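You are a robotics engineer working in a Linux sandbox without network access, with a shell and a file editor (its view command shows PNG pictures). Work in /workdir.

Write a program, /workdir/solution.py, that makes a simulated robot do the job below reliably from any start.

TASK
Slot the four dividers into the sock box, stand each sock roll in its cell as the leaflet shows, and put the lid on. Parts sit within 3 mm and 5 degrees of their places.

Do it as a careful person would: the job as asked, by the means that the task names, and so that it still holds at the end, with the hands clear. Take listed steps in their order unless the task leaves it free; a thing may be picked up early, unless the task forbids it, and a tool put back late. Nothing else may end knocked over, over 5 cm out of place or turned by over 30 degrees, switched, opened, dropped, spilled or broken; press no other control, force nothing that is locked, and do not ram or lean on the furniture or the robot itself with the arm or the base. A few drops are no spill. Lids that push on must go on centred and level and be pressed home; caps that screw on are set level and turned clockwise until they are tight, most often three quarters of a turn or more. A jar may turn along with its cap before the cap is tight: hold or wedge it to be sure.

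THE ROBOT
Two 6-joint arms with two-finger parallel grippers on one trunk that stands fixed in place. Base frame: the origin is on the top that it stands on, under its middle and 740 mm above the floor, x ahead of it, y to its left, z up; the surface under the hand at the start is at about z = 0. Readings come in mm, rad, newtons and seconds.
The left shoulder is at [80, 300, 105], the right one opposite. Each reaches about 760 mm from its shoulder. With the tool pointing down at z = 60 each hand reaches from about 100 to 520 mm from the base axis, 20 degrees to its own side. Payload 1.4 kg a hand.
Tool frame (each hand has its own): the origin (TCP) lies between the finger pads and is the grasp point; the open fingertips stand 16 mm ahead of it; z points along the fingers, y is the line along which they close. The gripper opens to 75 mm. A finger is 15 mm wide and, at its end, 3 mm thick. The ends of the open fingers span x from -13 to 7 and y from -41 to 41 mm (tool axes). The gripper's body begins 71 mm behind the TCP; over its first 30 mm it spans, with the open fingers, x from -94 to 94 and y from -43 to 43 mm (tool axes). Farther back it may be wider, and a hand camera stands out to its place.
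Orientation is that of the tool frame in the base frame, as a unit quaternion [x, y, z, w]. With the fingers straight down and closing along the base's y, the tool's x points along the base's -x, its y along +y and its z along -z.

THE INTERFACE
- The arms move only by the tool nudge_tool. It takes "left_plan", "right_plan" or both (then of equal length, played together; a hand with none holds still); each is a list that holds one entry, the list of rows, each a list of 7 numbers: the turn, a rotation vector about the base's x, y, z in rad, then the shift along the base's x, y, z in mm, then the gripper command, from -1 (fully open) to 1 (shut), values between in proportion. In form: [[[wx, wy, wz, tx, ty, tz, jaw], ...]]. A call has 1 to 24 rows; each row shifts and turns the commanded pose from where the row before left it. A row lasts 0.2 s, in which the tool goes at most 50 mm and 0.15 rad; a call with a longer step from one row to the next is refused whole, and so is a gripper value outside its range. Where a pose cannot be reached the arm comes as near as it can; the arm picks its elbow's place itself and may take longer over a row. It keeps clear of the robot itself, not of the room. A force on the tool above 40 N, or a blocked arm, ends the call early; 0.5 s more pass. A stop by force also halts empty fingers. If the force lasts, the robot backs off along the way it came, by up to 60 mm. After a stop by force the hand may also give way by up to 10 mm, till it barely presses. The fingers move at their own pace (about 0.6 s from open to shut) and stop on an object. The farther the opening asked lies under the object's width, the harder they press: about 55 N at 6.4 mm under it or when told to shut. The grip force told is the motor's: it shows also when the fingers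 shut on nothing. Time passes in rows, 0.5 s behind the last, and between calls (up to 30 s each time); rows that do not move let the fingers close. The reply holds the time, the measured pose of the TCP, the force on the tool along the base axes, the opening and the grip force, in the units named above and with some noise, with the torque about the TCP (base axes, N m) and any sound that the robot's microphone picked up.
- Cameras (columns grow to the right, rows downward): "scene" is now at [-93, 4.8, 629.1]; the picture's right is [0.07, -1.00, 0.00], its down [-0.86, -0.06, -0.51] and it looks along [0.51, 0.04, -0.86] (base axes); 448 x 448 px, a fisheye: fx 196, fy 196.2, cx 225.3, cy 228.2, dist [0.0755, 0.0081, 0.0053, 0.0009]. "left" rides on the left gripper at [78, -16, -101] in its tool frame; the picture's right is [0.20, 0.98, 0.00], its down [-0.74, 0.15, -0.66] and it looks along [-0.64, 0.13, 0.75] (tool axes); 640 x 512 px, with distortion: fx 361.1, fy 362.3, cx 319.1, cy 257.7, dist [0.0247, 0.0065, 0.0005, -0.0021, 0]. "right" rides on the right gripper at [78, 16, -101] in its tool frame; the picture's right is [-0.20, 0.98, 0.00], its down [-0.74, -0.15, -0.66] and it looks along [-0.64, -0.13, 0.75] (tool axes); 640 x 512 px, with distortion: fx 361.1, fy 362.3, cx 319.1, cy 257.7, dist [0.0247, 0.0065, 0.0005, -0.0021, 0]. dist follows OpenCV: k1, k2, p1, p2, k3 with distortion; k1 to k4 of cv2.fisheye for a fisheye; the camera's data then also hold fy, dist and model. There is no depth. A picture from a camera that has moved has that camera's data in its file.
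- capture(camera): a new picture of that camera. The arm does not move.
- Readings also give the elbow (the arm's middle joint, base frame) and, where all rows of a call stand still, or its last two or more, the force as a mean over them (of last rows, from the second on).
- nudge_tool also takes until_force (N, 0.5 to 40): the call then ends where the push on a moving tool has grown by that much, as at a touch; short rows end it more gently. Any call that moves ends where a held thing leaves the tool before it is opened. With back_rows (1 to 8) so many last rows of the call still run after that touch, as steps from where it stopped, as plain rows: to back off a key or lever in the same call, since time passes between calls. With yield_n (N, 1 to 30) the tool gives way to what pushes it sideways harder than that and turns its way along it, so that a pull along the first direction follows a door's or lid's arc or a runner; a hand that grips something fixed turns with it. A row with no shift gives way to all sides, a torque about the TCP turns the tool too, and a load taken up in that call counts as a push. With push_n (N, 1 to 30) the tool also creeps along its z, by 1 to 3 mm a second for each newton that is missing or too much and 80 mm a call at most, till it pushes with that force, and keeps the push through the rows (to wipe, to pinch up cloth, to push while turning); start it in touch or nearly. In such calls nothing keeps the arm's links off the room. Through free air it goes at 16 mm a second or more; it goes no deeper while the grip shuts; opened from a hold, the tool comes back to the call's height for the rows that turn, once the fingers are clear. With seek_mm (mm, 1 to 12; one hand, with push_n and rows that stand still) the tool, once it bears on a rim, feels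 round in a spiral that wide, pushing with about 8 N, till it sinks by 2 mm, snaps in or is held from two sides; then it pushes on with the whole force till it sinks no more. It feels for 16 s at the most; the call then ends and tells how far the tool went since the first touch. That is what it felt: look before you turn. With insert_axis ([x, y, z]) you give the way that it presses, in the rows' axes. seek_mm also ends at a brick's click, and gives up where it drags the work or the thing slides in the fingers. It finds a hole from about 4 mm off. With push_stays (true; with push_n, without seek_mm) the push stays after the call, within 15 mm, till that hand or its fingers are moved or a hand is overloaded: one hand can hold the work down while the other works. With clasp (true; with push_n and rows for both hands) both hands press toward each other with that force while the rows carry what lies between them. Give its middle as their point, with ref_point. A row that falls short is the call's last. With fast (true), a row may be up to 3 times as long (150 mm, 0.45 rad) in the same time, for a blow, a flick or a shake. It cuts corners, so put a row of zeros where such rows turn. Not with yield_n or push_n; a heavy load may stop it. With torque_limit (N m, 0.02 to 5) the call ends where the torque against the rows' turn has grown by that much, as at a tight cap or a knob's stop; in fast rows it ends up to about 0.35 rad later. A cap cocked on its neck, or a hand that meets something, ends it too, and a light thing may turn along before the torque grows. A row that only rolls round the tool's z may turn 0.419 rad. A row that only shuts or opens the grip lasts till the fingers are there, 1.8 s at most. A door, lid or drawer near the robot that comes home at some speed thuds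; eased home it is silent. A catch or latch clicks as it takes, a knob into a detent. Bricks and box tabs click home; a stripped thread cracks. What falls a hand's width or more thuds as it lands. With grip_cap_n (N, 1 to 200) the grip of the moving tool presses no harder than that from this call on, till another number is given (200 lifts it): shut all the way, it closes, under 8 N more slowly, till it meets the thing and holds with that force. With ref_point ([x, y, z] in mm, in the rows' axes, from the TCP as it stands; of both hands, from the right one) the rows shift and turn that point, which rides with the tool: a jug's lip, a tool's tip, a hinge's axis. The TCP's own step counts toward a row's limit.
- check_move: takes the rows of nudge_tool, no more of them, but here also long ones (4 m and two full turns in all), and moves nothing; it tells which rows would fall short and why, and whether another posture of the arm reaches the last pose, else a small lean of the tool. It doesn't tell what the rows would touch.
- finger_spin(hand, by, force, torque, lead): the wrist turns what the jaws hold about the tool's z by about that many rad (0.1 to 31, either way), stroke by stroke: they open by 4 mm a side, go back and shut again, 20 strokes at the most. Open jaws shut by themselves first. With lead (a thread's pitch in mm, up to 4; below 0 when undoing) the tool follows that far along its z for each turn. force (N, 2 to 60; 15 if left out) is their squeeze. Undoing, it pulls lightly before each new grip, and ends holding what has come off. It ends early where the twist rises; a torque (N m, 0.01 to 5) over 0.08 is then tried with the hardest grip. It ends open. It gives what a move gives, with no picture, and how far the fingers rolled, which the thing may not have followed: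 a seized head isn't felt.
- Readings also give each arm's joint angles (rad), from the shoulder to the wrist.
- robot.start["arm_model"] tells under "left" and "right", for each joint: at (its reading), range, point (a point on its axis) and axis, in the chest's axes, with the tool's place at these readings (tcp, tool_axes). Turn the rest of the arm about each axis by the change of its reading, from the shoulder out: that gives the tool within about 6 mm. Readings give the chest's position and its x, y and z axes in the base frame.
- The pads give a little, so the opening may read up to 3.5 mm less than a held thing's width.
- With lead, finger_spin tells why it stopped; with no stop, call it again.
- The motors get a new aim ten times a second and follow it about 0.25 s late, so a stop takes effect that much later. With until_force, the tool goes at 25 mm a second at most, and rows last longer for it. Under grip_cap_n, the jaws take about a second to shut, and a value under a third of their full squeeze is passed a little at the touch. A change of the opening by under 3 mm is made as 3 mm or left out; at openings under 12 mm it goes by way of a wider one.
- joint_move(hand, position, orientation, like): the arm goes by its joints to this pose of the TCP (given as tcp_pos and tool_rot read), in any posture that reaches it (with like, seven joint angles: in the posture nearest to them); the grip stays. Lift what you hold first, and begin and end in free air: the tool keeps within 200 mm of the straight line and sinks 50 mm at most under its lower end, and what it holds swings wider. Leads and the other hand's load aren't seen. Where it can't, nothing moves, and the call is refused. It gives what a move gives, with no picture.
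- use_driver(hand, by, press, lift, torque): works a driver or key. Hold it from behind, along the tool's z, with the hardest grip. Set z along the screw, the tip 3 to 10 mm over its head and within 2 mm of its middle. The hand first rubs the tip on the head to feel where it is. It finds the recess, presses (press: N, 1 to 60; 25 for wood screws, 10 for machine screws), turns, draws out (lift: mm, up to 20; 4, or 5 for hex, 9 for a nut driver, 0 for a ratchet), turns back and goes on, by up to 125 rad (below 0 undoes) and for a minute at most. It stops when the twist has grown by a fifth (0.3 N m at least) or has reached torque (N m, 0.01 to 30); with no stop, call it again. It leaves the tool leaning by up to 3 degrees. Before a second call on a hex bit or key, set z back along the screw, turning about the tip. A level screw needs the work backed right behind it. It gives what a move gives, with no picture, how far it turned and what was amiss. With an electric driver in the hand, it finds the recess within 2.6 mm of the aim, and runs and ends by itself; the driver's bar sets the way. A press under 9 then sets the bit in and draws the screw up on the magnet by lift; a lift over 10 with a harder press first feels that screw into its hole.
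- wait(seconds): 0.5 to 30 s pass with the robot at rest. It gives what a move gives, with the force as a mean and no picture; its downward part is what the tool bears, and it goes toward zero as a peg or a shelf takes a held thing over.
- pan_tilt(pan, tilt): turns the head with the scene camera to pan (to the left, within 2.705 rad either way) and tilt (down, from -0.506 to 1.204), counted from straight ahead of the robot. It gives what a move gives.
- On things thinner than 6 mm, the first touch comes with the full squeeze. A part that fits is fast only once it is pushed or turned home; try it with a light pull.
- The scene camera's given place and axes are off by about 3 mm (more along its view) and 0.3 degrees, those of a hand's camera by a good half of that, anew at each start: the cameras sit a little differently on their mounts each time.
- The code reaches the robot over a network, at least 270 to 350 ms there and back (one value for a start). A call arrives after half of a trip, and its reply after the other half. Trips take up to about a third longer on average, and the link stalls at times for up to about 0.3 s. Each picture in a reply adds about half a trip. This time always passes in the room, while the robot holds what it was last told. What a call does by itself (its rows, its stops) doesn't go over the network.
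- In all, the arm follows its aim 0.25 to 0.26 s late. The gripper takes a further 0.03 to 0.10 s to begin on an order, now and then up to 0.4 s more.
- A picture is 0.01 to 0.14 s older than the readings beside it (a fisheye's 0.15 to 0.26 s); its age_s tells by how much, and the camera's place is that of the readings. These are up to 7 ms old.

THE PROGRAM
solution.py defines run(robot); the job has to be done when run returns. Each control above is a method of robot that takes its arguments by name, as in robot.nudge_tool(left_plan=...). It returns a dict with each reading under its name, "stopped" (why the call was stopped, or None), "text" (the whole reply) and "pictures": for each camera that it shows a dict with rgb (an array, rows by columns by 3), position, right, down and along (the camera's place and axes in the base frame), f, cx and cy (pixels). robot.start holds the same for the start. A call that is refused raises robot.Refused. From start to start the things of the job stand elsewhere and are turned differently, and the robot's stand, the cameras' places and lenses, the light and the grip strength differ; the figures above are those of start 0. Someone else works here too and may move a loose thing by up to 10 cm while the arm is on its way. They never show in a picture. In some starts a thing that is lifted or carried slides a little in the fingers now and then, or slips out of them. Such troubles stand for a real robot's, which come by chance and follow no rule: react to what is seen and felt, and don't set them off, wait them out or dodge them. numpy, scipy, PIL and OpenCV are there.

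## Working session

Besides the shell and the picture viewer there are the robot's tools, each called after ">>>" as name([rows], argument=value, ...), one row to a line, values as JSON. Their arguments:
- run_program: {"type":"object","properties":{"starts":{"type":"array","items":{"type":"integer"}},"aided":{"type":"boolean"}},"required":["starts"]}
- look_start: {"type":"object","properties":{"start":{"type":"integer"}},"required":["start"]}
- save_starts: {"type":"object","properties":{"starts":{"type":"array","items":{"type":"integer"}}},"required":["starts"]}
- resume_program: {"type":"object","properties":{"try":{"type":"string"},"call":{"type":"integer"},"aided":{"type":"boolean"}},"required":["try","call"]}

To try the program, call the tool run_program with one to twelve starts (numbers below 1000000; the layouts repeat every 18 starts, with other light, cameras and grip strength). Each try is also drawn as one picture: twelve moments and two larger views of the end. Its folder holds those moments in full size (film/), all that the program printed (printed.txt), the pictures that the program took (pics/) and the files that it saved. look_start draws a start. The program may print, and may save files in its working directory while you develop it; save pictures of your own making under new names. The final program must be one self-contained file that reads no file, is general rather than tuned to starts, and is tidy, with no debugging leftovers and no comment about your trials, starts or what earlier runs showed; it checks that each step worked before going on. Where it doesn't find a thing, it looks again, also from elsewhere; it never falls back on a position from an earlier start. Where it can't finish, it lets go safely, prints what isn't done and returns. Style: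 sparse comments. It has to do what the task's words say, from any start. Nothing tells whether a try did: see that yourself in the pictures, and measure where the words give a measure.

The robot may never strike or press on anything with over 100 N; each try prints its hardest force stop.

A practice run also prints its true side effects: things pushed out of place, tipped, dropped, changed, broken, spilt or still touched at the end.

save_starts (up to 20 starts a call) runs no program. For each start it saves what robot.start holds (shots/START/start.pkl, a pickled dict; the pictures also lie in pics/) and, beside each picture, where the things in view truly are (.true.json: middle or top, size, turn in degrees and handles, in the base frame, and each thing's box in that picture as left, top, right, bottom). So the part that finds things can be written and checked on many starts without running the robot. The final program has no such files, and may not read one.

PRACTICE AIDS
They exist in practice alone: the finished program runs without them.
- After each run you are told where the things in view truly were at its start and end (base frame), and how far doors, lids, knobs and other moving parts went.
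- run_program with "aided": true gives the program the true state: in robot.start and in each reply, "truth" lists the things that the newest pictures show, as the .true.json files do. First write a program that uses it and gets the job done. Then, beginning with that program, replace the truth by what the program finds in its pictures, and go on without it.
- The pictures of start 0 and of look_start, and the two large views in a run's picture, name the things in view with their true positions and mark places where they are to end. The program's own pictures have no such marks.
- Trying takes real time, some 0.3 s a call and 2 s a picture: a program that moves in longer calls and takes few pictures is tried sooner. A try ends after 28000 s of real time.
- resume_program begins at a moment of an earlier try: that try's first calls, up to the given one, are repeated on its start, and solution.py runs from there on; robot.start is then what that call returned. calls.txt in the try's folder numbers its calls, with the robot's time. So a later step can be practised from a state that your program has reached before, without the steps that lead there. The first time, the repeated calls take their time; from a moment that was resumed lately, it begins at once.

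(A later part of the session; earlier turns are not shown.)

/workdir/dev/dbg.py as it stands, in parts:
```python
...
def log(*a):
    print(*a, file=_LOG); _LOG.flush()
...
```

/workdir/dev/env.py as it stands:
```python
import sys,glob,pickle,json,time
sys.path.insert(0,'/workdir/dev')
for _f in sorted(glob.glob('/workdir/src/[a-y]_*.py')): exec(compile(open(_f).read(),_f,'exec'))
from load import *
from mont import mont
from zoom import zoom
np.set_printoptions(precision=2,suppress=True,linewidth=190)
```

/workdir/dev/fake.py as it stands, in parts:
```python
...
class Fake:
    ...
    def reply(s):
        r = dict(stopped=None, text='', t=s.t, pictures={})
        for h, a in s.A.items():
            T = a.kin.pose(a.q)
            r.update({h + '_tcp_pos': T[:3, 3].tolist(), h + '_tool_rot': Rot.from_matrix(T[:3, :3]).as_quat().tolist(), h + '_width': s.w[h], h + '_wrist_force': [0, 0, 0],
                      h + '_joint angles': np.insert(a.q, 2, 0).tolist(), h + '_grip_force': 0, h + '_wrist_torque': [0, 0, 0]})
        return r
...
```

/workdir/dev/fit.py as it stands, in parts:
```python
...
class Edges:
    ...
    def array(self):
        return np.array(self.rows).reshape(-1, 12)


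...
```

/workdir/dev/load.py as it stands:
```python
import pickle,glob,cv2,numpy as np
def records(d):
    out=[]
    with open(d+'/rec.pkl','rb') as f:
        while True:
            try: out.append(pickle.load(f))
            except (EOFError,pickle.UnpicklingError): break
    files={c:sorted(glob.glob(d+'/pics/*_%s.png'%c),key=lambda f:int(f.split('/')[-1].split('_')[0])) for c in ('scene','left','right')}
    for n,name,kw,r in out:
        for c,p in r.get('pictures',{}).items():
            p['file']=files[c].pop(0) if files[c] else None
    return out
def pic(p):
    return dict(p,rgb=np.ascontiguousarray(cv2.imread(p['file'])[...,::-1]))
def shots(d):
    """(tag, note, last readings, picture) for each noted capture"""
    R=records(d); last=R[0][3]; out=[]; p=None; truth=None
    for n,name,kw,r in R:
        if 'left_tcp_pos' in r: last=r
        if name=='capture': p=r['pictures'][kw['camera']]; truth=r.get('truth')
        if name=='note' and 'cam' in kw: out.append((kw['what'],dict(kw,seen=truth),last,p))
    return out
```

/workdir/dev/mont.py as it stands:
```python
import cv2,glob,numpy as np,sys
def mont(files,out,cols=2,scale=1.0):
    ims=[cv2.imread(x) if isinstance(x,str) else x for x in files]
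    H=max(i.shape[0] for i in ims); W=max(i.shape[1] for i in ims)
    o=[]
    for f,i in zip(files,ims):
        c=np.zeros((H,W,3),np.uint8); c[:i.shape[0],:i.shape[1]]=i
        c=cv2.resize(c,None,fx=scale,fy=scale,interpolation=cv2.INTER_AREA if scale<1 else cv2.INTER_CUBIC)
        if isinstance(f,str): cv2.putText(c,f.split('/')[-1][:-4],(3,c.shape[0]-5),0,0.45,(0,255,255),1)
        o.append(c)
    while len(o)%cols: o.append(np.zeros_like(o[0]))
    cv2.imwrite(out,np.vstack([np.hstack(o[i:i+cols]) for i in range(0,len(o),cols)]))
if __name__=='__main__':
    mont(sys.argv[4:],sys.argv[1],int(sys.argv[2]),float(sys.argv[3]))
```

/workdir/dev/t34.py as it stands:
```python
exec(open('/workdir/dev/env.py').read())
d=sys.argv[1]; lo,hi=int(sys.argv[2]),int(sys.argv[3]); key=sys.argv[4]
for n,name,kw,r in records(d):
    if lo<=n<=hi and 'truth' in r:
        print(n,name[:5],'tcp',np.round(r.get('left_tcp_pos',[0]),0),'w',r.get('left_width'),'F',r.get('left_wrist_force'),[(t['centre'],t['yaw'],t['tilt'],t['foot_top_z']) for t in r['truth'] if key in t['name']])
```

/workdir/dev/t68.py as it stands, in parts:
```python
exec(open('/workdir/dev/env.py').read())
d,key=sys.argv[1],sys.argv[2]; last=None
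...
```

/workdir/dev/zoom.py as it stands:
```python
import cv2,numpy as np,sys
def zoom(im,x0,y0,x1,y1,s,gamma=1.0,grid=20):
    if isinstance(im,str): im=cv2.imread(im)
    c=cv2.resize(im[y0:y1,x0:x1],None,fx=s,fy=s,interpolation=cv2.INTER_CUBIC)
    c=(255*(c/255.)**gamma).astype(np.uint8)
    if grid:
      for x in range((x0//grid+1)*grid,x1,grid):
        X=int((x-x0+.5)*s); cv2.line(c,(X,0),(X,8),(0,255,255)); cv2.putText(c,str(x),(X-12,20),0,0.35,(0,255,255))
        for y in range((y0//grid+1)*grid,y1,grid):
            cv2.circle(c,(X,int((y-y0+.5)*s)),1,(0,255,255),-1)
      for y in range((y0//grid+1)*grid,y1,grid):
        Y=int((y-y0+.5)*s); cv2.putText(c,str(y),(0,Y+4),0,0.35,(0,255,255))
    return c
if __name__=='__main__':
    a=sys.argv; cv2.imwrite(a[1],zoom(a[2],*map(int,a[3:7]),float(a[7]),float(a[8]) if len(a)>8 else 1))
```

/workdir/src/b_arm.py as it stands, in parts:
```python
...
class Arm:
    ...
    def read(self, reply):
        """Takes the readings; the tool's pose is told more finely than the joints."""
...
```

```bash
cd /workdir && grep -n "TROUBLE" runs/037_start92/log.txt | cut -c1-330; sed -n 20,32p runs/037_start92/log.txt | cut -c1-200; python3 dev/t34.py runs/037_start92 34 54 long | cut -c1-260; python3 dev/t34.py runs/037_start92 120 124 long | cut -c1-260; python3 dev/mont.py /tmp/m.jpg 3 0.66 runs/037_start92/dbg/0{36,48,52,67,75}.jpg runs/037_start92/dbg/122.jpg
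```

```text
26:TROUBLE 39 Trouble('left arm stopped: stopped in row 4 (left hand): the held thing left the tool; the commanded pose is now the measured one') attempt:1544/assemble:1512/slot:1359/sink:389/glide:382/follow:370/send:347
334:TROUBLE 365 Trouble('the long divider does not go into its place') attempt:1544/assemble:1521
648:TROUBLE 693 Trouble('the long divider does not go into its place') attempt:1544/assemble:1521
735:TROUBLE 805 Trouble('the box is not where it was') attempt:1544/assemble:1512/slot:1354/in_hand:1266/look:1096
739:TROUBLE 812 Trouble('left arm stopped: stopped in row 12 (left hand): the force on the tool passed its limit at 49 N (the readings are from after the stop); the commanded pose is now the measured one') attempt:1542/recover:1533/carry:1279/follow:370/send:347
743:TROUBLE 820 Trouble('left arm stopped: stopped in row 10 (left hand): the force on the tool passed its limit at 44 N (the readings are from after the stop); the commanded pose is now the measured one') attempt:1542/recover:1533/carry:1279/follow:370/send:347
 34 left  slot:1351                      box ok hits 114 share 0.81 strain  5.1 moved [0.7 0.6 1. ] tcp [327.6 423.7 136.1] w 3.1 rolls 3
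     fit slot:1351: hits 57 share 1.00 strain 0.2 d [-0.   0.1  0.1 -0.7  0.3 -0.2] sd [0.1 0.2 0.1 0.2 0.3 1.7]
 36 left  slot:1354                      box ok hits 143 share 0.89 strain  2.2 moved [0.5 0.2 0.3] tcp [348.4 352.4 135. ] w 3.1 rolls 3
     fit slot:1354: hits 50 share 0.88 strain 0.2 d [ 0.1 -0.3  0.1  0.2  0.2  0.9] sd [0.2 0.3 0.2 0.3 0.4 2. ]
     glide 37 slot:1359 z 129.6 left [-0.2  0.1 -0.1  0.1  0.1  0.3] F [ 6.2 -0.2  2. ]
     glide 38 slot:1359 z 124.6 left [ 0.2 -0.1 -0.2 -0.2  0.3  0.2] F [6.  0.9 2.4]
TROUBLE 39 Trouble('left arm stopped: stopped in row 4 (left hand): the held thing left the tool; the commanded pose is now the measured one') attempt:1544/assemble:1512/slot:1359/sink:389/glide:382/f
 48 left  find_dividers:1319             box ok hits  73 share 0.95 strain  2.4 moved [ 1.  -1.6 -0.6] tcp [238.6 419.1 185.1] w 75.0 rolls 3
 50 left  find_dividers:1319             box -- hits  14 share 1.00 strain  0.1 moved [-0.2  0.4  0. ] tcp [307.5 460.  177.3] w 75.0 rolls 3
 52 left  find_dividers:1319             box ok hits  47 share 0.87 strain  0.4 moved [-0.3  0.5  0.4] tcp [367.6 452.2 185.4] w 75.0 rolls 3
     choose left long divider [333.2 646.1   0. ] cost 27 [-71.   0.  39.] (yaw 92 lean 0) (yaw -90 lean 0) t 0.2
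     choose left long divider [333.2 646.1   0. ] cost 29 [-71.   0.  39.] (yaw 92 lean 0) (yaw -90 lean 0) t 0.2
 54 left  take:1217                      box -- hits   0 share 0.00 strain  0.0 moved [ 0.  -0.  -0.2] tcp [337.3 550.9  97.9] w 49.9 rolls 3
34 captu tcp [0] w None F None [([329.0, 642.0, 24.0], -87.0, 0, [0.0, 48.0]), ([358.0, 359.0, 124.0], 120.0, 1, [97.0, 150.0])]
35 nudge tcp [347. 345. 136.] w 3.1 F [-2.2, 1.2, -3.1] [([329.0, 642.0, 24.0], -87.0, 0, [0.0, 48.0]), ([362.0, 281.0, 122.0], 105.0, 1, [96.0, 148.0])]
36 captu tcp [0] w None F None [([329.0, 642.0, 24.0], -87.0, 0, [0.0, 48.0]), ([362.0, 281.0, 122.0], 105.0, 1, [96.0, 148.0])]
37 nudge tcp [346. 345. 131.] w 3.1 F [6.2, -0.2, 2.0] [([329.0, 642.0, 24.0], -87.0, 0, [0.0, 48.0]), ([361.0, 281.0, 117.0], 105.0, 1, [91.0, 142.0])]
38 nudge tcp [346. 345. 126.] w 3.1 F [6.0, 0.9, 2.4] [([329.0, 642.0, 24.0], -87.0, 0, [0.0, 48.0]), ([361.0, 281.0, 111.0], 105.0, 1, [86.0, 137.0])]
39 nudge tcp [347. 345. 121.] w 0.0 F [-1.2, -0.3, 0.2] [([329.0, 642.0, 24.0], -87.0, 0, [0.0, 48.0]), ([360.0, 281.0, 30.0], 105.0, 0, [6.0, 54.0])]
40 wait tcp [347. 346. 121.] w 0.0 F [0.1, 0.4, 1.2] [([329.0, 642.0, 24.0], -87.0, 0, [0.0, 48.0]), ([360.0, 281.0, 30.0], 105.0, 0, [6.0, 54.0])]
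41 wait tcp [347. 346. 121.] w 0.0 F [0.7, -1.3, -0.6] [([329.0, 642.0, 24.0], -87.0, 0, [0.0, 48.0]), ([360.0, 281.0, 30.0], 105.0, 0, [6.0, 54.0])]
42 nudge tcp [-68. 687. 209.] w 0.0 F [1.3, -6.0, -3.7] [([329.0, 642.0, 24.0], -87.0, 0, [0.0, 48.0]), ([360.0, 281.0, 30.0], 105.0, 0, [6.0, 54.0])]
43 nudge tcp [-186.  653.  231.] w 0.0 F [4.5, -5.9, -5.6] [([329.0, 642.0, 24.0], -87.0, 0, [0.0, 48.0]), ([360.0, 281.0, 30.0], 105.0, 0, [6.0, 54.0])]
44 joint tcp [-186.  653.  231.] w 0.0 F [0.6, -2.1, -0.6] [([329.0, 642.0, 24.0], -87.0, 0, [0.0, 48.0]), ([360.0, 281.0, 30.0], 105.0, 0, [6.0, 54.0])]
45 pan_t tcp [-186.  653.  231.] w 0.0 F [1.8, -2.3, 0.1] [([329.0, 642.0, 24.0], -87.0, 0, [0.0, 48.0]), ([360.0, 281.0, 30.0], 105.0, 0, [6.0, 54.0])]
46 captu tcp [0] w None F None [([329.0, 642.0, 24.0], -87.0, 0, [0.0, 48.0]), ([360.0, 281.0, 30.0], 105.0, 0, [6.0, 54.0])]
47 nudge tcp [233. 420. 188.] w 75.0 F [-0.9, 0.3, -1.0] [([329.0, 642.0, 24.0], -87.0, 0, [0.0, 48.0]), ([360.0, 281.0, 30.0], 105.0, 0, [6.0, 54.0])]
48 captu tcp [0] w None F None [([329.0, 642.0, 24.0], -87.0, 0, [0.0, 48.0]), ([360.0, 281.0, 30.0], 105.0, 0, [6.0, 54.0])]
49 nudge tcp [302. 460. 181.] w 75.0 F [-6.6, -1.0, -3.8] [([329.0, 642.0, 24.0], -87.0, 0, [0.0, 48.0]), ([360.0, 281.0, 30.0], 105.0, 0, [6.0, 54.0])]
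50 captu tcp [0] w None F None [([329.0, 642.0, 24.0], -87.0, 0, [0.0, 48.0]), ([360.0, 281.0, 30.0], 105.0, 0, [6.0, 54.0])]
51 nudge tcp [363. 451. 188.] w 75.0 F [-6.8, -2.4, -4.5] [([329.0, 642.0, 24.0], -87.0, 0, [0.0, 48.0]), ([360.0, 281.0, 30.0], 105.0, 0, [6.0, 54.0])]
52 captu tcp [0] w None F None [([329.0, 642.0, 24.0], -87.0, 0, [0.0, 48.0]), ([360.0, 281.0, 30.0], 105.0, 0, [6.0, 54.0])]
53 nudge tcp [329. 554. 100.] w 49.9 F [-3.3, -4.0, 0.6] [([329.0, 642.0, 24.0], -87.0, 0, [0.0, 48.0]), ([360.0, 281.0, 30.0], 105.0, 0, [6.0, 54.0])]
54 captu tcp [0] w None F None [([329.0, 642.0, 24.0], -87.0, 0, [0.0, 48.0]), ([360.0, 281.0, 30.0], 105.0, 0, [6.0, 54.0])]
120 nudge tcp [363. 350. 113.] w 13.0 F [1.3, -0.3, -2.8] [([362.0, 279.0, 34.0], 90.0, 0, [10.0, 58.0]), ([348.0, 278.0, 8.0], 112.0, 90, [6.0, 10.0])]
121 nudge tcp [338. 269. 183.] w 75.0 F [2.4, 0.9, 1.8] [([362.0, 279.0, 34.0], 90.0, 0, [10.0, 58.0]), ([348.0, 278.0, 8.0], 112.0, 90, [6.0, 10.0])]
122 captu tcp [0] w None F None [([362.0, 279.0, 34.0], 90.0, 0, [10.0, 58.0]), ([348.0, 278.0, 8.0], 112.0, 90, [6.0, 10.0])]
123 nudge tcp [365. 374. 111.] w 49.9 F [4.4, -0.6, 0.5] [([362.0, 279.0, 34.0], 90.0, 0, [10.0, 58.0]), ([348.0, 278.0, 8.0], 112.0, 90, [6.0, 10.0])]
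124 nudge tcp [365. 374. 111.] w 49.9 F [0.5, -0.7, -0.2] [([362.0, 279.0, 34.0], 90.0, 0, [10.0, 58.0]), ([348.0, 278.0, 8.0], 112.0, 90, [6.0, 10.0])]
```

View /tmp/m.jpg

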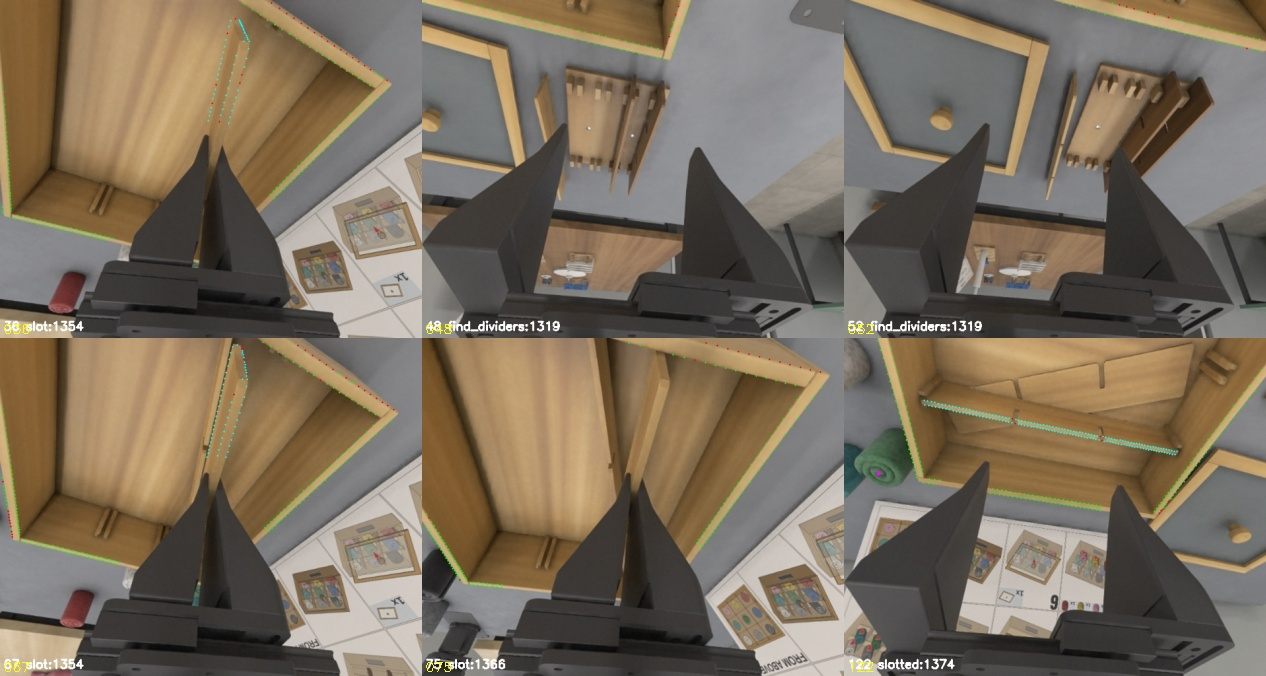

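```bash
cd /workdir && grep -n "TROUBLE" runs/037_start106/log.txt | cut -c1-330; grep -v "glide" runs/037_start106/log.txt | tail -32 | head -26| cut -c1-200; python3 dev/t34.py runs/037_start106 690 722 lid | cut -c1-200 | tail -22
```

```text
363:TROUBLE 525 Trouble('left arm stopped: out of reach') attempt:1544/assemble:1509/take:1219/grasp:1228/follow:370/send:347
493:TROUBLE 695 Trouble('left arm stopped: stopped in row 14 (left hand): the held thing left the tool; the commanded pose is now the measured one') attempt:1544/assemble:1512/cover:1475/travel:1025/travel:449/follow:370/send:347
494:TROUBLE 706 Trouble('box, lid or leaflet not found') attempt:1543/survey:1051
495:TROUBLE 714 Trouble('box, lid or leaflet not found') attempt:1543/survey:1051
496:TROUBLE 722 Trouble('box, lid or leaflet not found') attempt:1543/survey:1051
497:TROUBLE 730 Trouble('box, lid or leaflet not found') attempt:1543/survey:1051
498:TROUBLE 738 Trouble('box, lid or leaflet not found') attempt:1543/survey:1051
CHECK 633 teal roll True [ 0.3 -0.5  0. ] [0. 0. 0.]
CHECKPOINT call 633 step 19 cpu 96
635 left  stands:1418                    box ok hits 159 share 0.95 strain  1.2 moved [-0.4 -1.4  0.2] tcp [324.6 255.9 170. ] w 75.1 rolls 0
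CHECK 635 red roll True [-0.   0.2  0. ] [0. 0. 0.]
CHECKPOINT call 635 step 20 cpu 96
637 left  stands:1418                    box ok hits 250 share 0.95 strain  3.0 moved [ 0.6  1.3 -0. ] tcp [284.5 223.7 169.8] w 75.1 rolls 0
CHECK 637 yellow roll True [-0.8 -0.8  0. ] [0. 0. 0.]
CHECKPOINT call 637 step 21 cpu 96
639 left  stands:1418                    box ok hits 260 share 1.00 strain  0.2 moved [-0.2 -0.1 -0.1] tcp [240.2 187.6 170.2] w 75.1 rolls 0
CHECK 639 pink roll True [-0.5  0.3  0. ] [0. 0. 0.]
CHECKPOINT call 639 step 22 cpu 96
641 left  pick_lid:1432                  box -- hits   0 share 0.00 strain  0.0 moved [-0.1 -1.1  0.2] tcp [623.4 245.7 140.9] w 75.1 rolls 0
     fit pick_lid:1432: hits 345 share 0.99 strain 0.1 d [ 0.1  0.   0.2 -0.5  1.  -0.3] sd [0.  0.1 0.  0.1 0.2 0.1]
     choose left box lid [787.5 252.8  -0.3] none
     settle pick_lid:1435/drag:1461 calls 2 from [-0.1  0.1 -0.2  0.4  2.3  2.4] to [-0.1 -0.  -0.2 -0.5  0.1  0.1] F [-1.9  0.2  2.9]
     sink pick_lid:1435/drag:1462 left -2.8 F [-3.   0.2  4.9]
675 left  pick_lid:1432                  box -- hits   0 share 0.00 strain  0.0 moved [-0. -0.  0.] tcp [558.1 272.8 165.1] w 74.8 rolls 0
     fit pick_lid:1432: hits 318 share 0.97 strain 2.1 d [ 0.1 -0.   2.5 -4.  -2.2  0.2] sd [0.1 0.1 0.1 0.1 0.1 0.2]
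     choose left box lid [696.5 283.7  -0.1] cost 45 [-3.8  3.2 31.1] (yaw 13 lean 45) (yaw -85 lean 45) t 0.3
     choose left box lid [696.5 283.7  -0.1] cost 45 [-3.8  3.2 31.1] (yaw 13 lean 45) (yaw -85 lean 45) t 0.3
677 left  take:1217                      box -- hits   0 share 0.00 strain  0.0 moved [-0. -0.  0.] tcp [666.8 276.2  91.3] w 74.8 rolls 0
     fit take:1217: hits 183 share 0.95 strain 0.1 d [ 0.  -0.1  0.2 -0.3 -0.3 -0.9] sd [0.1 0.1 0.1 0.4 0.3 0.2]
     settle take:1219/grasp:1227 calls 5 from [ 0.2 -0.4 -0.  -2.4 -1.5  1. ] to [ 0.   0.   0.1 -0.  -0.3  0. ] F [-14.4   1.4  -2.1]
     settle take:1219/grasp:1229 calls 5 from [ 0.1 -0.1  0.  -2.8 -1.  -2.1] to [ 0.1 -0.  -0.   0.5 -0.3  0.2] F [ 9.6 -1.   0.5]
TROUBLE 695 Trouble('left arm stopped: stopped in row 14 (left hand): the held thing left the tool; the commanded pose is now the measured one') attempt:1544/assemble:1512/cover:1475/travel:1025/trave
TROUBLE 706 Trouble('box, lid or leaflet not found') attempt:1543/survey:1051
701 pan_t tcp [-189.  654.  233.] w 0.0 F [3.6, -6.1, -4.2] [([421.0, 269.0, 96.0], -87.0, 6, [61.0, 131.0])]
702 captu tcp [0] w None F None [([421.0, 269.0, 96.0], -87.0, 6, [61.0, 131.0])]
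703 pan_t tcp [-189.  655.  233.] w 0.0 F [3.4, -4.5, -4.0] [([421.0, 269.0, 96.0], -87.0, 6, [61.0, 131.0])]
704 captu tcp [0] w None F None [([421.0, 269.0, 96.0], -87.0, 6, [61.0, 131.0])]
705 pan_t tcp [-189.  655.  233.] w 0.0 F [2.4, -4.1, -3.2] [([421.0, 269.0, 96.0], -87.0, 6, [61.0, 131.0])]
706 captu tcp [0] w None F None [([421.0, 269.0, 96.0], -87.0, 6, [61.0, 131.0])]
707 wait tcp [-189.  655.  234.] w 0.0 F [2.3, -3.3, -2.9] [([421.0, 269.0, 96.0], -87.0, 6, [61.0, 131.0])]
708 wait tcp [-189.  655.  234.] w 0.0 F [2.6, -3.4, -2.8] [([421.0, 269.0, 96.0], -87.0, 6, [61.0, 131.0])]
709 pan_t tcp [-189.  655.  234.] w 0.0 F [1.9, -2.8, -1.1] [([421.0, 269.0, 96.0], -87.0, 6, [61.0, 131.0])]
710 captu tcp [0] w None F None [([421.0, 269.0, 96.0], -87.0, 6, [61.0, 131.0])]
711 pan_t tcp [-189.  655.  234.] w 0.0 F [0.1, -2.3, 0.1] [([421.0, 269.0, 96.0], -87.0, 6, [61.0, 131.0])]
712 captu tcp [0] w None F None [([421.0, 269.0, 96.0], -87.0, 6, [61.0, 131.0])]
713 pan_t tcp [-189.  655.  234.] w 0.0 F [1.4, -1.5, -0.8] [([421.0, 269.0, 96.0], -87.0, 6, [61.0, 131.0])]
714 captu tcp [0] w None F None [([421.0, 269.0, 96.0], -87.0, 6, [61.0, 131.0])]
715 wait tcp [-189.  655.  234.] w 0.0 F [1.0, -1.5, -0.9] [([421.0, 269.0, 96.0], -87.0, 6, [61.0, 131.0])]
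716 wait tcp [-189.  655.  234.] w 0.0 F [0.7, -1.7, -0.9] [([421.0, 269.0, 96.0], -87.0, 6, [61.0, 131.0])]
717 pan_t tcp [-189.  655.  233.] w 0.0 F [0.6, -2.1, -1.1] [([421.0, 269.0, 96.0], -87.0, 6, [61.0, 131.0])]
718 captu tcp [0] w None F None [([421.0, 269.0, 96.0], -87.0, 6, [61.0, 131.0])]
719 pan_t tcp [-189.  655.  233.] w 0.0 F [1.3, -1.9, -0.3] [([421.0, 269.0, 96.0], -87.0, 6, [61.0, 131.0])]
720 captu tcp [0] w None F None [([421.0, 269.0, 96.0], -87.0, 6, [61.0, 131.0])]
721 pan_t tcp [-189.  655.  233.] w 0.0 F [0.6, -1.8, -0.2] [([421.0, 269.0, 96.0], -87.0, 6, [61.0, 131.0])]
722 captu tcp [0] w None F None [([421.0, 269.0, 96.0], -87.0, 6, [61.0, 131.0])]
```

View /workdir/runs/037_start106/film.png

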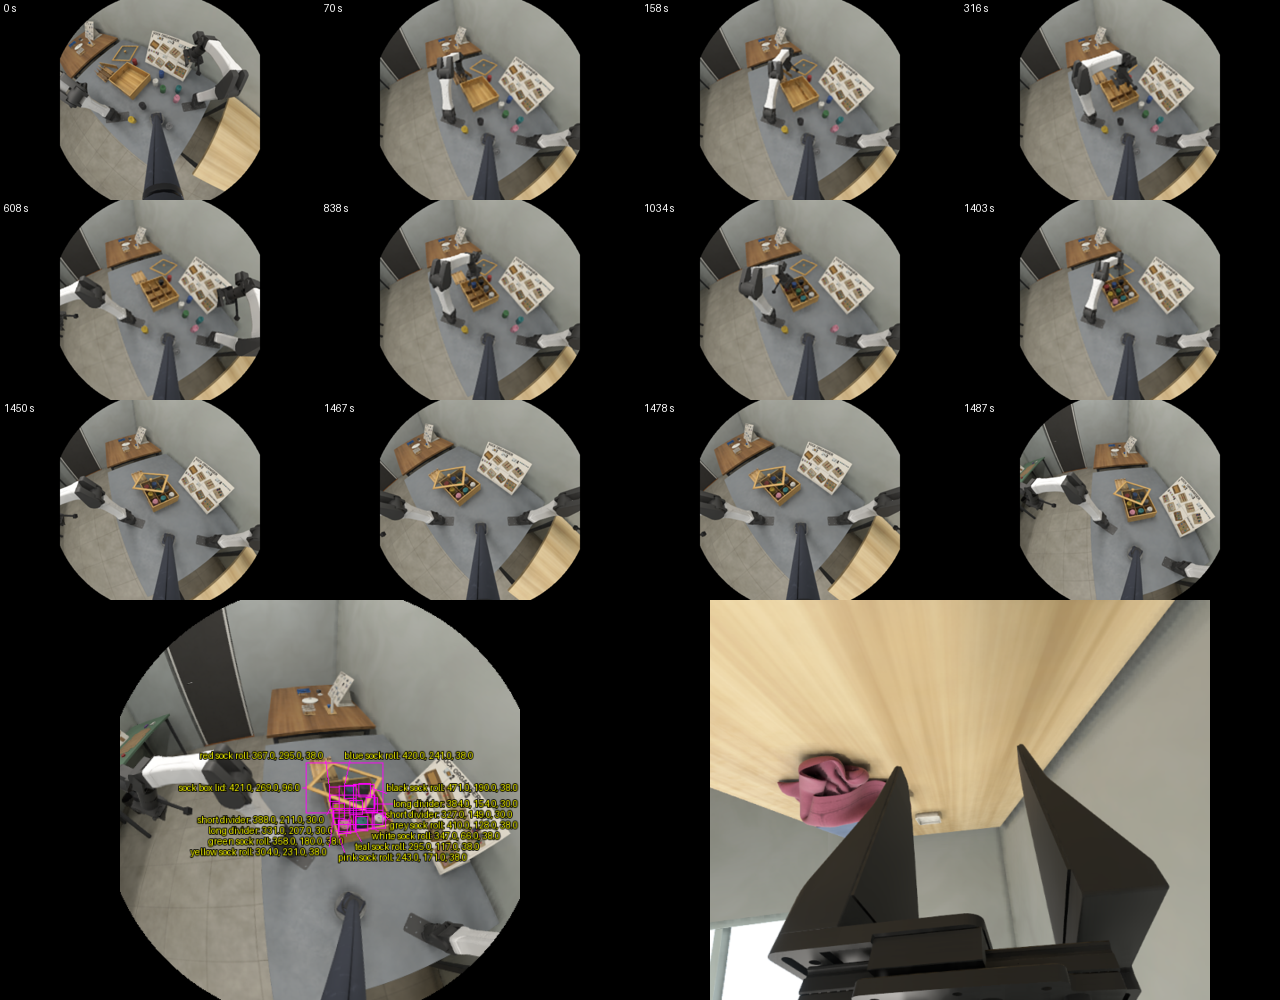

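```bash
cd /workdir && cat src/d_find.py
```

```text
# ---------------------------------------------------------------- finding things

# Tones of the socks, as View.tone measures them.
SOCKS = {'black': (-0.8, 0.02, 0.02), 'grey': (-0.02, 0.01, 0.0), 'white': (0.45, 0.03, -0.04),
         'blue': (-0.31, -0.28, 0.43), 'green': (-0.41, -0.4, -0.34), 'teal': (-0.27, -0.62, 0.01),
         'red': (-0.41, 0.79, -0.04), 'yellow': (0.0, 0.17, -0.87), 'pink': (0.22, 0.38, 0.11)}
MAP_X, MAP_Y = np.arange(-240, 960, 4.0), np.arange(-640, 1000, 4.0)
MAP = grid(MAP_X, MAP_Y).reshape(len(MAP_X), len(MAP_Y), 2)


def level(P, z):
    return np.concatenate([P[..., :2], np.full(P.shape[:-1] + (1,), z)], -1)


def outline(half, z, step=12.0):
    return np.concatenate([edge(u * a - t * b + z * Z, u * a + t * b + z * Z, u, 0, step)[:, :3] for u, t, a, b in sides(half)])


def match(view, image, inside, outside, yaws=(0.0,), hidden=0.5):
    """For each yaw, a map of the table: the image's mean at a shape's inside points less that at its outside points."""
    points = np.r_[inside, outside]
    weights = np.r_[np.full(len(inside), 1 / len(inside)), np.full(len(outside), -1 / len(outside))]
    half = int(np.linalg.norm(points[:, :2], axis=1).max() / 4) + 1
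    score = np.zeros((len(yaws), *MAP.shape[:2]), np.float32)
    for z in np.unique(points[:, 2]):
        value, free = view.sample(image, level(MAP, z))
        plane, on = np.float32((value - hidden) * free), points[:, 2] == z
        for k, yaw in enumerate(yaws):
            kernel = np.zeros((2 * half + 1,) * 2, np.float32)
            np.add.at(kernel, tuple(((points[on] @ rot(Z * yaw).T)[:, :2] / 4).round().astype(int).T + half), weights[on])
            score[k] += cv2.filter2D(plane, -1, kernel, borderType=cv2.BORDER_CONSTANT)
    return score


def best_match(score, yaws):
    k, i, j = np.unravel_index(score.argmax(), score.shape)
    return upright([*MAP[i, j], 0], yaws[k]), score.max()


def flat(turn, shift, rise=0.5):
    """Covariance for a thing that stands on the table."""
    return np.diag(np.array([0.1 * DEG, 0.1 * DEG, turn * DEG, shift, shift, rise]) ** 2)


def levelled(T, z=0.0):
    return upright([T[0, 3], T[1, 3], z], yaw_of(T))


def box_outline(eye):
    return np.concatenate([edge(u * a - t * (b - 5) + Z * z, u * a + t * (b - 5) + Z * z, -u, WARM, 8)
                           for u, t, a, b in sides(BOX) for z in [RIM if eye @ u < a else 0]])


def find_box(view):
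    yaws = np.arange(-90, 90, 4) * DEG
    T, score = best_match(match(view, view.wood, np.r_[outline(BOX - 7, 0), outline(BOX - 7, RIM), outline(BOX / 2, RIM)],
                                np.r_[outline(BOX + 45, 0), outline(BOX + 25, RIM)], yaws), yaws)
    fit = Fit(view, box_outline, T, flat(3, 8), 8)
    if score > 0.4 and fit.share > 0.5:
        T = levelled(fit.T)
        return T if T[:3, 0] @ T[:3, 3] > 0 else T @ upright([0, 0, 0], np.pi)


def frame_edges(eye, bar, z):
    """Both borders of the lit top of a wooden frame as big as the box."""
    return np.concatenate([edge(u * (a - d) - t * (b - d - 3) + Z * z, u * (a - d) + t * (b - d - 3) + Z * z, u * s, channel)
                           for u, t, a, b in sides(BOX) for d, s, channel in ((0, -1, WARM if eye @ u < a else LIGHT), (bar, 1, LIGHT))])


def box_edges(eye):
    return frame_edges(eye, WALL, RIM)


def lid_edges(eye):
    """The lid's frame has its origin under the plug. Of the knob, its foot shows and the far side of its top."""
    def arc(radius, z, angles, channel, weight):
        P = ring(radius, z, 36)[angles] @ rot(Z * np.arctan2(eye[1], eye[0])).T
        return [edge(a, b, -level(a, 0), channel, weight=weight) for a, b in zip(P, P[1:])]

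    return np.concatenate([frame_edges(eye, LID_BAR, LID_TOP), *arc(9, LID_TOP - 1, range(-7, 8), WARM, 1),
                           *arc(KNOB_R - 0.8, KNOB_TOP - 0.8, range(13, 24), ANY, 0.5)])


def find_lid(view):
    yaws = np.arange(-90, 90, 3) * DEG
    T, score = best_match(match(view, view.wood, outline(BOX - LID_BAR / 2, LID_TOP),
                                np.r_[outline(BOX - 35, LID_TOP), outline(BOX + 14, LID_TOP)], yaws), yaws)
    fit = Fit(view, lid_edges, T, flat(2, 5), 4)
    if score > 0.35 and fit.share > 0.4:
        return levelled(fit.T)


def sheet_edges(eye):
    """The leaflet's frame has its origin at the middle of its lower edge, z up the sheet and y to its left."""
    w, h = SHEET[0] / 2, SHEET[1]
    return np.r_[edge(-Y * w, Y * w, Z, LIGHT), edge(Z * h - Y * w, Z * h + Y * w, -Z, LIGHT),
                 edge(Y * w, Y * w + Z * h, -Y, LIGHT), edge(-Y * w, Z * h - Y * w, Y, LIGHT)]


def find_sheet(view, box):
    lean = frame(R=rot(Y * SHEET_LEAN))
    inside = apply(lean, np.r_[grid([0], np.arange(-200, 201, 20), [9]), grid([0], [-203, 203], [40, 80, 120])])
    outside = np.r_[grid([-12], np.arange(-200, 201, 20), [0]), apply(lean, grid([0], [-222, 222], [9, 40, 80, 120]))]
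    yaws = yaw_of(box) + np.arange(-40, 41, 2) * DEG
    score = match(view, np.clip((view.light - 1.1) / 0.4, 0, 1) * (view.wood < 0.5), inside, outside, yaws)
    T, score = best_match(score * (apply(inv(box), level(MAP, 0))[..., 0] > BOX[0]), yaws)
    C = adjoint(inv(lean)) @ flat(1.5, 5) @ adjoint(inv(lean)).T + np.diag([0, 2 * DEG, 0, 0, 0, 0]) ** 2
    fit = Fit(view, sheet_edges, T @ lean, C, 6)
    if score > 0.4:
        return fit.T


def spirals(view, T, reach):
    """Centres, scores and tones of the socks' spirals in the plane of T, the best first."""
    x, y = np.mgrid[-19:20, -19:20]
    r, angle = np.hypot(x, y), np.arctan2(y, x)
    window = np.clip((18 - r) / 3, 0, 1) * np.clip(r / 3, 0, 1)
    window /= window.sum()
    wave = np.exp(1j * (r * 2 * np.pi / SPIRAL - angle))
    sectors = window * np.maximum(np.cos(angle - np.arange(8)[:, None, None] * np.pi / 4), 0) ** 2 * 4
    axis = np.arange(-reach - 19, reach + 20)
    tone, free = view.sample(view.tone, apply(T, grid(axis, axis, [0])).reshape(len(axis), len(axis), 3))
    detail = np.clip(tone[..., 0] - cv2.GaussianBlur(tone[..., 0], (0, 0), 2.5), -0.15, 0.15) * free
    power, seen = (fftconvolve(a, window, 'valid') for a in (detail ** 2, free * 1.0))
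    answer = fftconvolve(detail, (window * wave)[::-1, ::-1], 'valid')
    score = np.abs(answer) / np.sqrt(power + 0.015 ** 2) * (seen > 0.8)
    found = []
    for i, j in np.argwhere((score == maximum_filter(score, 35)) & (score > 0.3)):
        if min(i, j) > 0 and max(i, j) < 2 * reach:
            patch = np.s_[i:i + 39, j:j + 39]
            fine = [0.5 * (a - c) / (a - 2 * b + c) for a, b, c in (score[i - 1:i + 2, j], score[i, j - 1:j + 2])]
            match = (sectors * detail[patch] * (wave * np.conj(answer[i, j])).real).sum((1, 2)) / abs(answer[i, j])
            even = np.sort(match / np.sqrt((sectors * detail[patch] ** 2).sum((1, 2)) + 0.015 ** 2))[:4].mean()
            if even > 0.2:
                found.append((apply(T, np.r_[np.array([i, j]) - reach + fine, 0]), even, np.median(tone[patch][(r < 17) & free[patch]], 0)))
    return sorted(found, key=lambda f: -f[1])


def tone_gap(tone, name):
    """How far a tone lies from a sock's, in standard deviations."""
    want = np.array(SOCKS[name])
    return np.linalg.norm((tone - want) / np.r_[0.2, np.full(2, 0.04 + 0.1 * np.linalg.norm(want[1:]))], axis=-1)


def table_top(view, limit, known):
    """A map of the table within a limiting map: the hull of the places known to be on it, and of the grey patches that they touch."""
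    tone, free = view.sample(view.tone, level(MAP, 0))
    grey = np.uint8((np.abs(tone) < [0.3, 0.05, 0.05]).all(-1) & free & limit)
    label = cv2.connectedComponents(cv2.erode(grey, np.ones((7, 7))))[1]
    hull = cv2.convexHull(cv2.findNonZero(np.uint8(np.isin(label, label[known & (label > 0)]) | known)))
    return cv2.erode(cv2.fillConvexPoly(np.zeros_like(grey), hull, 1), np.ones((5, 5))) > 0


def roll_hints(view):
    """A map of how likely the scene picture makes a roll. Grey shows by its shaded foot, white by its top."""
    shade, maps = view.tone[..., 0], []
    plain = (np.abs(view.tone[..., 1:]) < 0.09).all(-1)
    bare = plain & (np.abs(shade + 0.12) < 0.33)
    for name, tone in SOCKS.items():
        if name == 'grey':
            around = cv2.medianBlur(np.uint8(np.clip(128 + 100 * shade, 0, 255)), 31) / 100 - 1.28
            like = np.clip(cv2.GaussianBlur(np.abs(shade - around), (0, 0), 1.5) / 0.15, 0, 1) * plain * (np.abs(shade + 0.2) < 0.45)
        else:
            lit = view.tone + np.clip(tone[0] - shade, 0, 0.1 if name == 'white' else 0.7)[..., None] * X
            like = np.clip(3.5 - tone_gap(lit, name), 0, 1) * ~bare
        heights = {'grey': (-8, 12), 'white': (52, 64)}.get(name, (4, 32, 60))
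        inside, outside = np.concatenate([ring(r, z, 8) for r in (8, 17) for z in heights]), np.r_[ring(42, heights[0]), ring(42, heights[-1])]
        maps.append(match(view, np.float32(np.maximum(like, 0.15 * ~bare)), inside, outside, hidden=0.2)[0])
    return np.max(maps, 0)


def rack_hints(view):
    """A map of how much wood stands about each place."""
    return match(view, view.wood, np.concatenate([ring(r, TALL / 2, r // 3) for r in (30, 60, 90, 120)]), ring(220, 0, 40), hidden=0)[0]


def divider_edges(kind, held=False, above=-1.0):
    """The divider's frame has its origin at the middle of its lower edge."""
    x, y, c, channel = LENGTH[kind] / 2, THICK[kind] / 2, CHAMFER, ANY if held else WARM if kind == 'long' else RED
    corners = np.array([[x - c, 0, TALL], [c - x, 0, TALL], [-x, 0, TALL - c], [-x, 0, c], [c - x, 0, 0], [x - c, 0, 0], [x, 0, c], [x, 0, TALL - c]])
    ahead = np.roll(corners, -1, 0)
    normals = unit(np.cross(Y, ahead - corners))

    def model(eye):
        E, seen = [], ((eye - corners) * normals).sum(1) > 0
        for k, (a, b, n) in enumerate(zip(corners, ahead, normals)):
            if held or n[2] > -0.5:
                for t in (Y, -Y):
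                    if seen[k] != (eye @ t > y):
                        E.append(edge(a + t * y, b + t * y, -n - t, channel, 3))
                    elif seen[k] and n[2] > 0.9:
                        E.append(edge(a + t * y, b + t * y, -t, LIGHT, 3))
            if seen[k] != seen[k - 1]:
                E.append(edge(a - Y / 2, a + Y / 2, -n - normals[k - 1], channel, weight=4))
            elif seen[k] and abs(a[0]) == x:
                E.append(edge(a - Y / 2, a + Y / 2, Z, LIGHT, weight=3))
        E = np.concatenate(E)
        return E[E[:, 2] > above - 0.5]
    return model


def find_dividers(views, T, clear):
    """Kinds and frames of the dividers that stand about the frame T, roughly along its x, where clear(points) holds."""
    along, across, slopes = np.arange(-260, 261, 2.0), np.arange(-220, 221.0), np.arange(-0.5, 0.5, 0.008)
    ridges, tones = [], []
    for z in TALL + np.array([0, 4, 8]):
        P = apply(T, grid(along, across, [z])).reshape(len(along), len(across), 3)
        total = count = tone = 0
        for view in views:
            value, free = view.sample(view.channels, P)
            value = cv2.GaussianBlur(value, (0, 0), 0.7, sigmaY=1.5)
            beside = np.maximum(np.roll(value, 4, 1), np.roll(value, -4, 1))
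            ridge = (value - beside)[..., [WARM, RED]].max(-1) / (value[..., LIGHT] + 0.2)
            free = cv2.erode(np.uint8(free), np.ones((3, 9)))
            total += free * (np.clip(ridge / 0.12, 0, 1) * (value[..., WARM] > 0.2 * value[..., LIGHT]) * clear(P) - 0.35)
            count, tone = count + free, tone + value * free[..., None]
        ridges.append(np.float32(total / np.maximum(count, 1)))
        tones.append(tone)
    found = []
    while len(found) < 6:
        best = (0,)
        for k, ridge in enumerate(ridges):
            for slope in slopes:
                straight = cv2.warpAffine(ridge, np.array([[1, 2 * slope, along[0] * slope], [0, 1, 0]]), ridge.shape[::-1], flags=17)
                sums = np.cumsum(straight, 0)
                sums = sums[110:] - sums[:-110]
                i, j = np.unravel_index(sums.argmax(), sums.shape)
                best = max(best, (sums[i, j], k, slope, i, j))
        if best[0] < 20:
            break
        _, k, slope, i, j = best
        line = np.arange(len(along)), np.clip(j + along * slope, 0, len(across) - 1).round().astype(int)
        tone = (tones[k][line] * np.maximum(ridges[k][line], 0)[:, None])[i:i + 110].sum(0)
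        kind = 'short' if tone[RED] > tone[WARM] else 'long'
        n = round(LENGTH[kind] / 2 / np.hypot(1, slope))
        sums = np.convolve(ridges[k][line], np.ones(n), 'same')
        x = np.average(along, weights=np.exp(sums - sums.max()))
        found.append((kind, T @ upright([x, across[j] + x * slope, 4 * k], np.arctan(slope))))
        for ridge in ridges:
            ridge[(np.abs(across - across[j] - along[:, None] * slope) < 16) & (np.abs(along - x) < n + 30)[:, None]] = -0.35
    return found


def read_panel(view, sheet):
    """The leaflet's view from above: names of the rolls by cell, back row first and from the left."""
    fit = Fit(view, sheet_edges, sheet, spread(2, 8), 40)
    discs = PANEL + grid([0], [0], [24.5, 0, -24.5])[:, None] + grid([0], [29.3, 0, -29.3], [0])
    tone, free = view.sample(view.tone, apply(fit.T, discs.reshape(9, 1, 3) + ring(5.5, 0)[:, ::-1]))
    tone = np.median(tone, 1) - [np.median(tone[..., 0]) + 0.15, 0.05, -0.08]
    cost = np.array([tone_gap(tone / 0.65, name) for name in SOCKS]).T
    cells, names = linear_sum_assignment(cost ** 2)
    if fit.share > 0.5 and free.all() and cost[cells, names].max() < 5:
        return [list(SOCKS)[k] for k in names]
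```

```bash
cd /workdir && cat > dev/t90.py <<'E'
exec(open('/workdir/dev/env.py').read())
import os
for d in sorted(glob.glob('runs/0*')):
    if not os.path.exists(d+'/log.txt') or 'left the tool' not in open(d+'/log.txt').read(): continue
    R=records(d); prev=None
    for i,(n,name,kw,r) in enumerate(R):
        if r.get('stopped') and 'left the tool' in r['stopped']:
            h='left' if 'left hand' in r['stopped'] else 'right'
            p=np.array(r[h+'_tcp_pos'])
            def near(tr): return [(t['name'],t['centre'],t['yaw'],t['tilt']) for t in sorted(tr or [],key=lambda t:np.linalg.norm(np.subtract(t['centre'],p)[:2]))[:2] ]
            rows=np.array(kw[h+'_plan'][0]); k=int(r['stopped'].split('row ')[1].split()[0])
            print(d,n,h,'tcp',p.round(),'step',rows[max(k-2,0),3:6],near(R[i+2][3].get('truth')))
            for m,nm,kk,rr in R[i+1:i+12]:
                if nm=='capture' and rr.get('truth'): print('      ',m,near(rr['truth'])); break
E
python3 dev/t90.py
```

```text
runs/022_start36 129 left tcp [197. 512. 105.] step [-0.  -0.1  9.7] [('short divider', [194.0, 586.0, 32.0], -90.0, 0), ('short divider', [228.0, 590.0, 32.0], -90.0, 0)]
       136 [('short divider', [194.0, 586.0, 32.0], -90.0, 0), ('short divider', [228.0, 590.0, 32.0], -90.0, 0)]
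runs/022_start38 124 left tcp [187. 524. 123.] step [ 0.1 -0.1  6.1] [('short divider', [155.0, 588.0, 2.0], -90.0, 90), ('short divider', [228.0, 590.0, 32.0], -90.0, 0)]
       130 [('short divider', [155.0, 588.0, 2.0], -90.0, 90), ('short divider', [228.0, 590.0, 32.0], -90.0, 0)]
runs/030_start34 1370 left tcp [366. 180. 114.] step [-0.6  0.2  0.2] [('sock box', [358.0, 180.0, 40.0], -135.0, 0), ('green sock roll', [358.0, 179.0, 38.0], 125.0, 0)]
       1377 [('green sock roll', [358.0, 179.0, 38.0], 125.0, 0), ('long divider', [384.0, 154.0, 30.0], -135.0, 0)]
runs/036_start81 620 left tcp [453. 608. 118.] step [-0.4 -2.6 16.8] [('sock box lid', [464.0, 600.0, 18.0], -83.0, 0), ('black sock roll', [399.0, 367.0, 38.0], 179.0, 0)]
       627 [('sock box lid', [464.0, 600.0, 18.0], -83.0, 0), ('black sock roll', [399.0, 367.0, 38.0], 179.0, 0)]
runs/037_start106 695 left tcp [416. 224. 165.] step [-14.4  -9.6  -8.9] [('blue sock roll', [420.0, 241.0, 38.0], -83.0, 0), ('short divider', [388.0, 211.0, 30.0], 135.0, 0)]
       702 [('blue sock roll', [420.0, 241.0, 38.0], -83.0, 0), ('short divider', [388.0, 211.0, 30.0], 135.0, 0)]
runs/037_start87 494 right tcp [ 458. -339.  143.] step [ 0.  -0.   9.2] [('blue sock roll', [468.0, -338.0, 32.0], 126.0, 0), ('green sock roll', [460.0, -131.0, 32.0], 101.0, 0)]
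       501 [('blue sock roll', [468.0, -338.0, 32.0], 126.0, 0), ('green sock roll', [460.0, -131.0, 32.0], 101.0, 0)]
runs/037_start92 39 left tcp [347. 345. 121.] step [ 0.   0.3 -0.7] [('long divider', [360.0, 281.0, 30.0], 105.0, 0), ('sock box', [325.0, 280.0, 40.0], -90.0, 0)]
       46 [('long divider', [360.0, 281.0, 30.0], 105.0, 0), ('short divider', [228.0, 590.0, 32.0], -90.0, 0)]
runs/037_start93 247 right tcp [168. -89.  82.] step [-0.1  0.2 -7.6] [('black sock roll', [171.0, -95.0, 32.0], 86.0, 0), ('blue sock roll', [100.0, -55.0, 32.0], 4.0, 0)]
       255 [('black sock roll', [171.0, -95.0, 32.0], 86.0, 0), ('blue sock roll', [100.0, -55.0, 32.0], 4.0, 0)]
```

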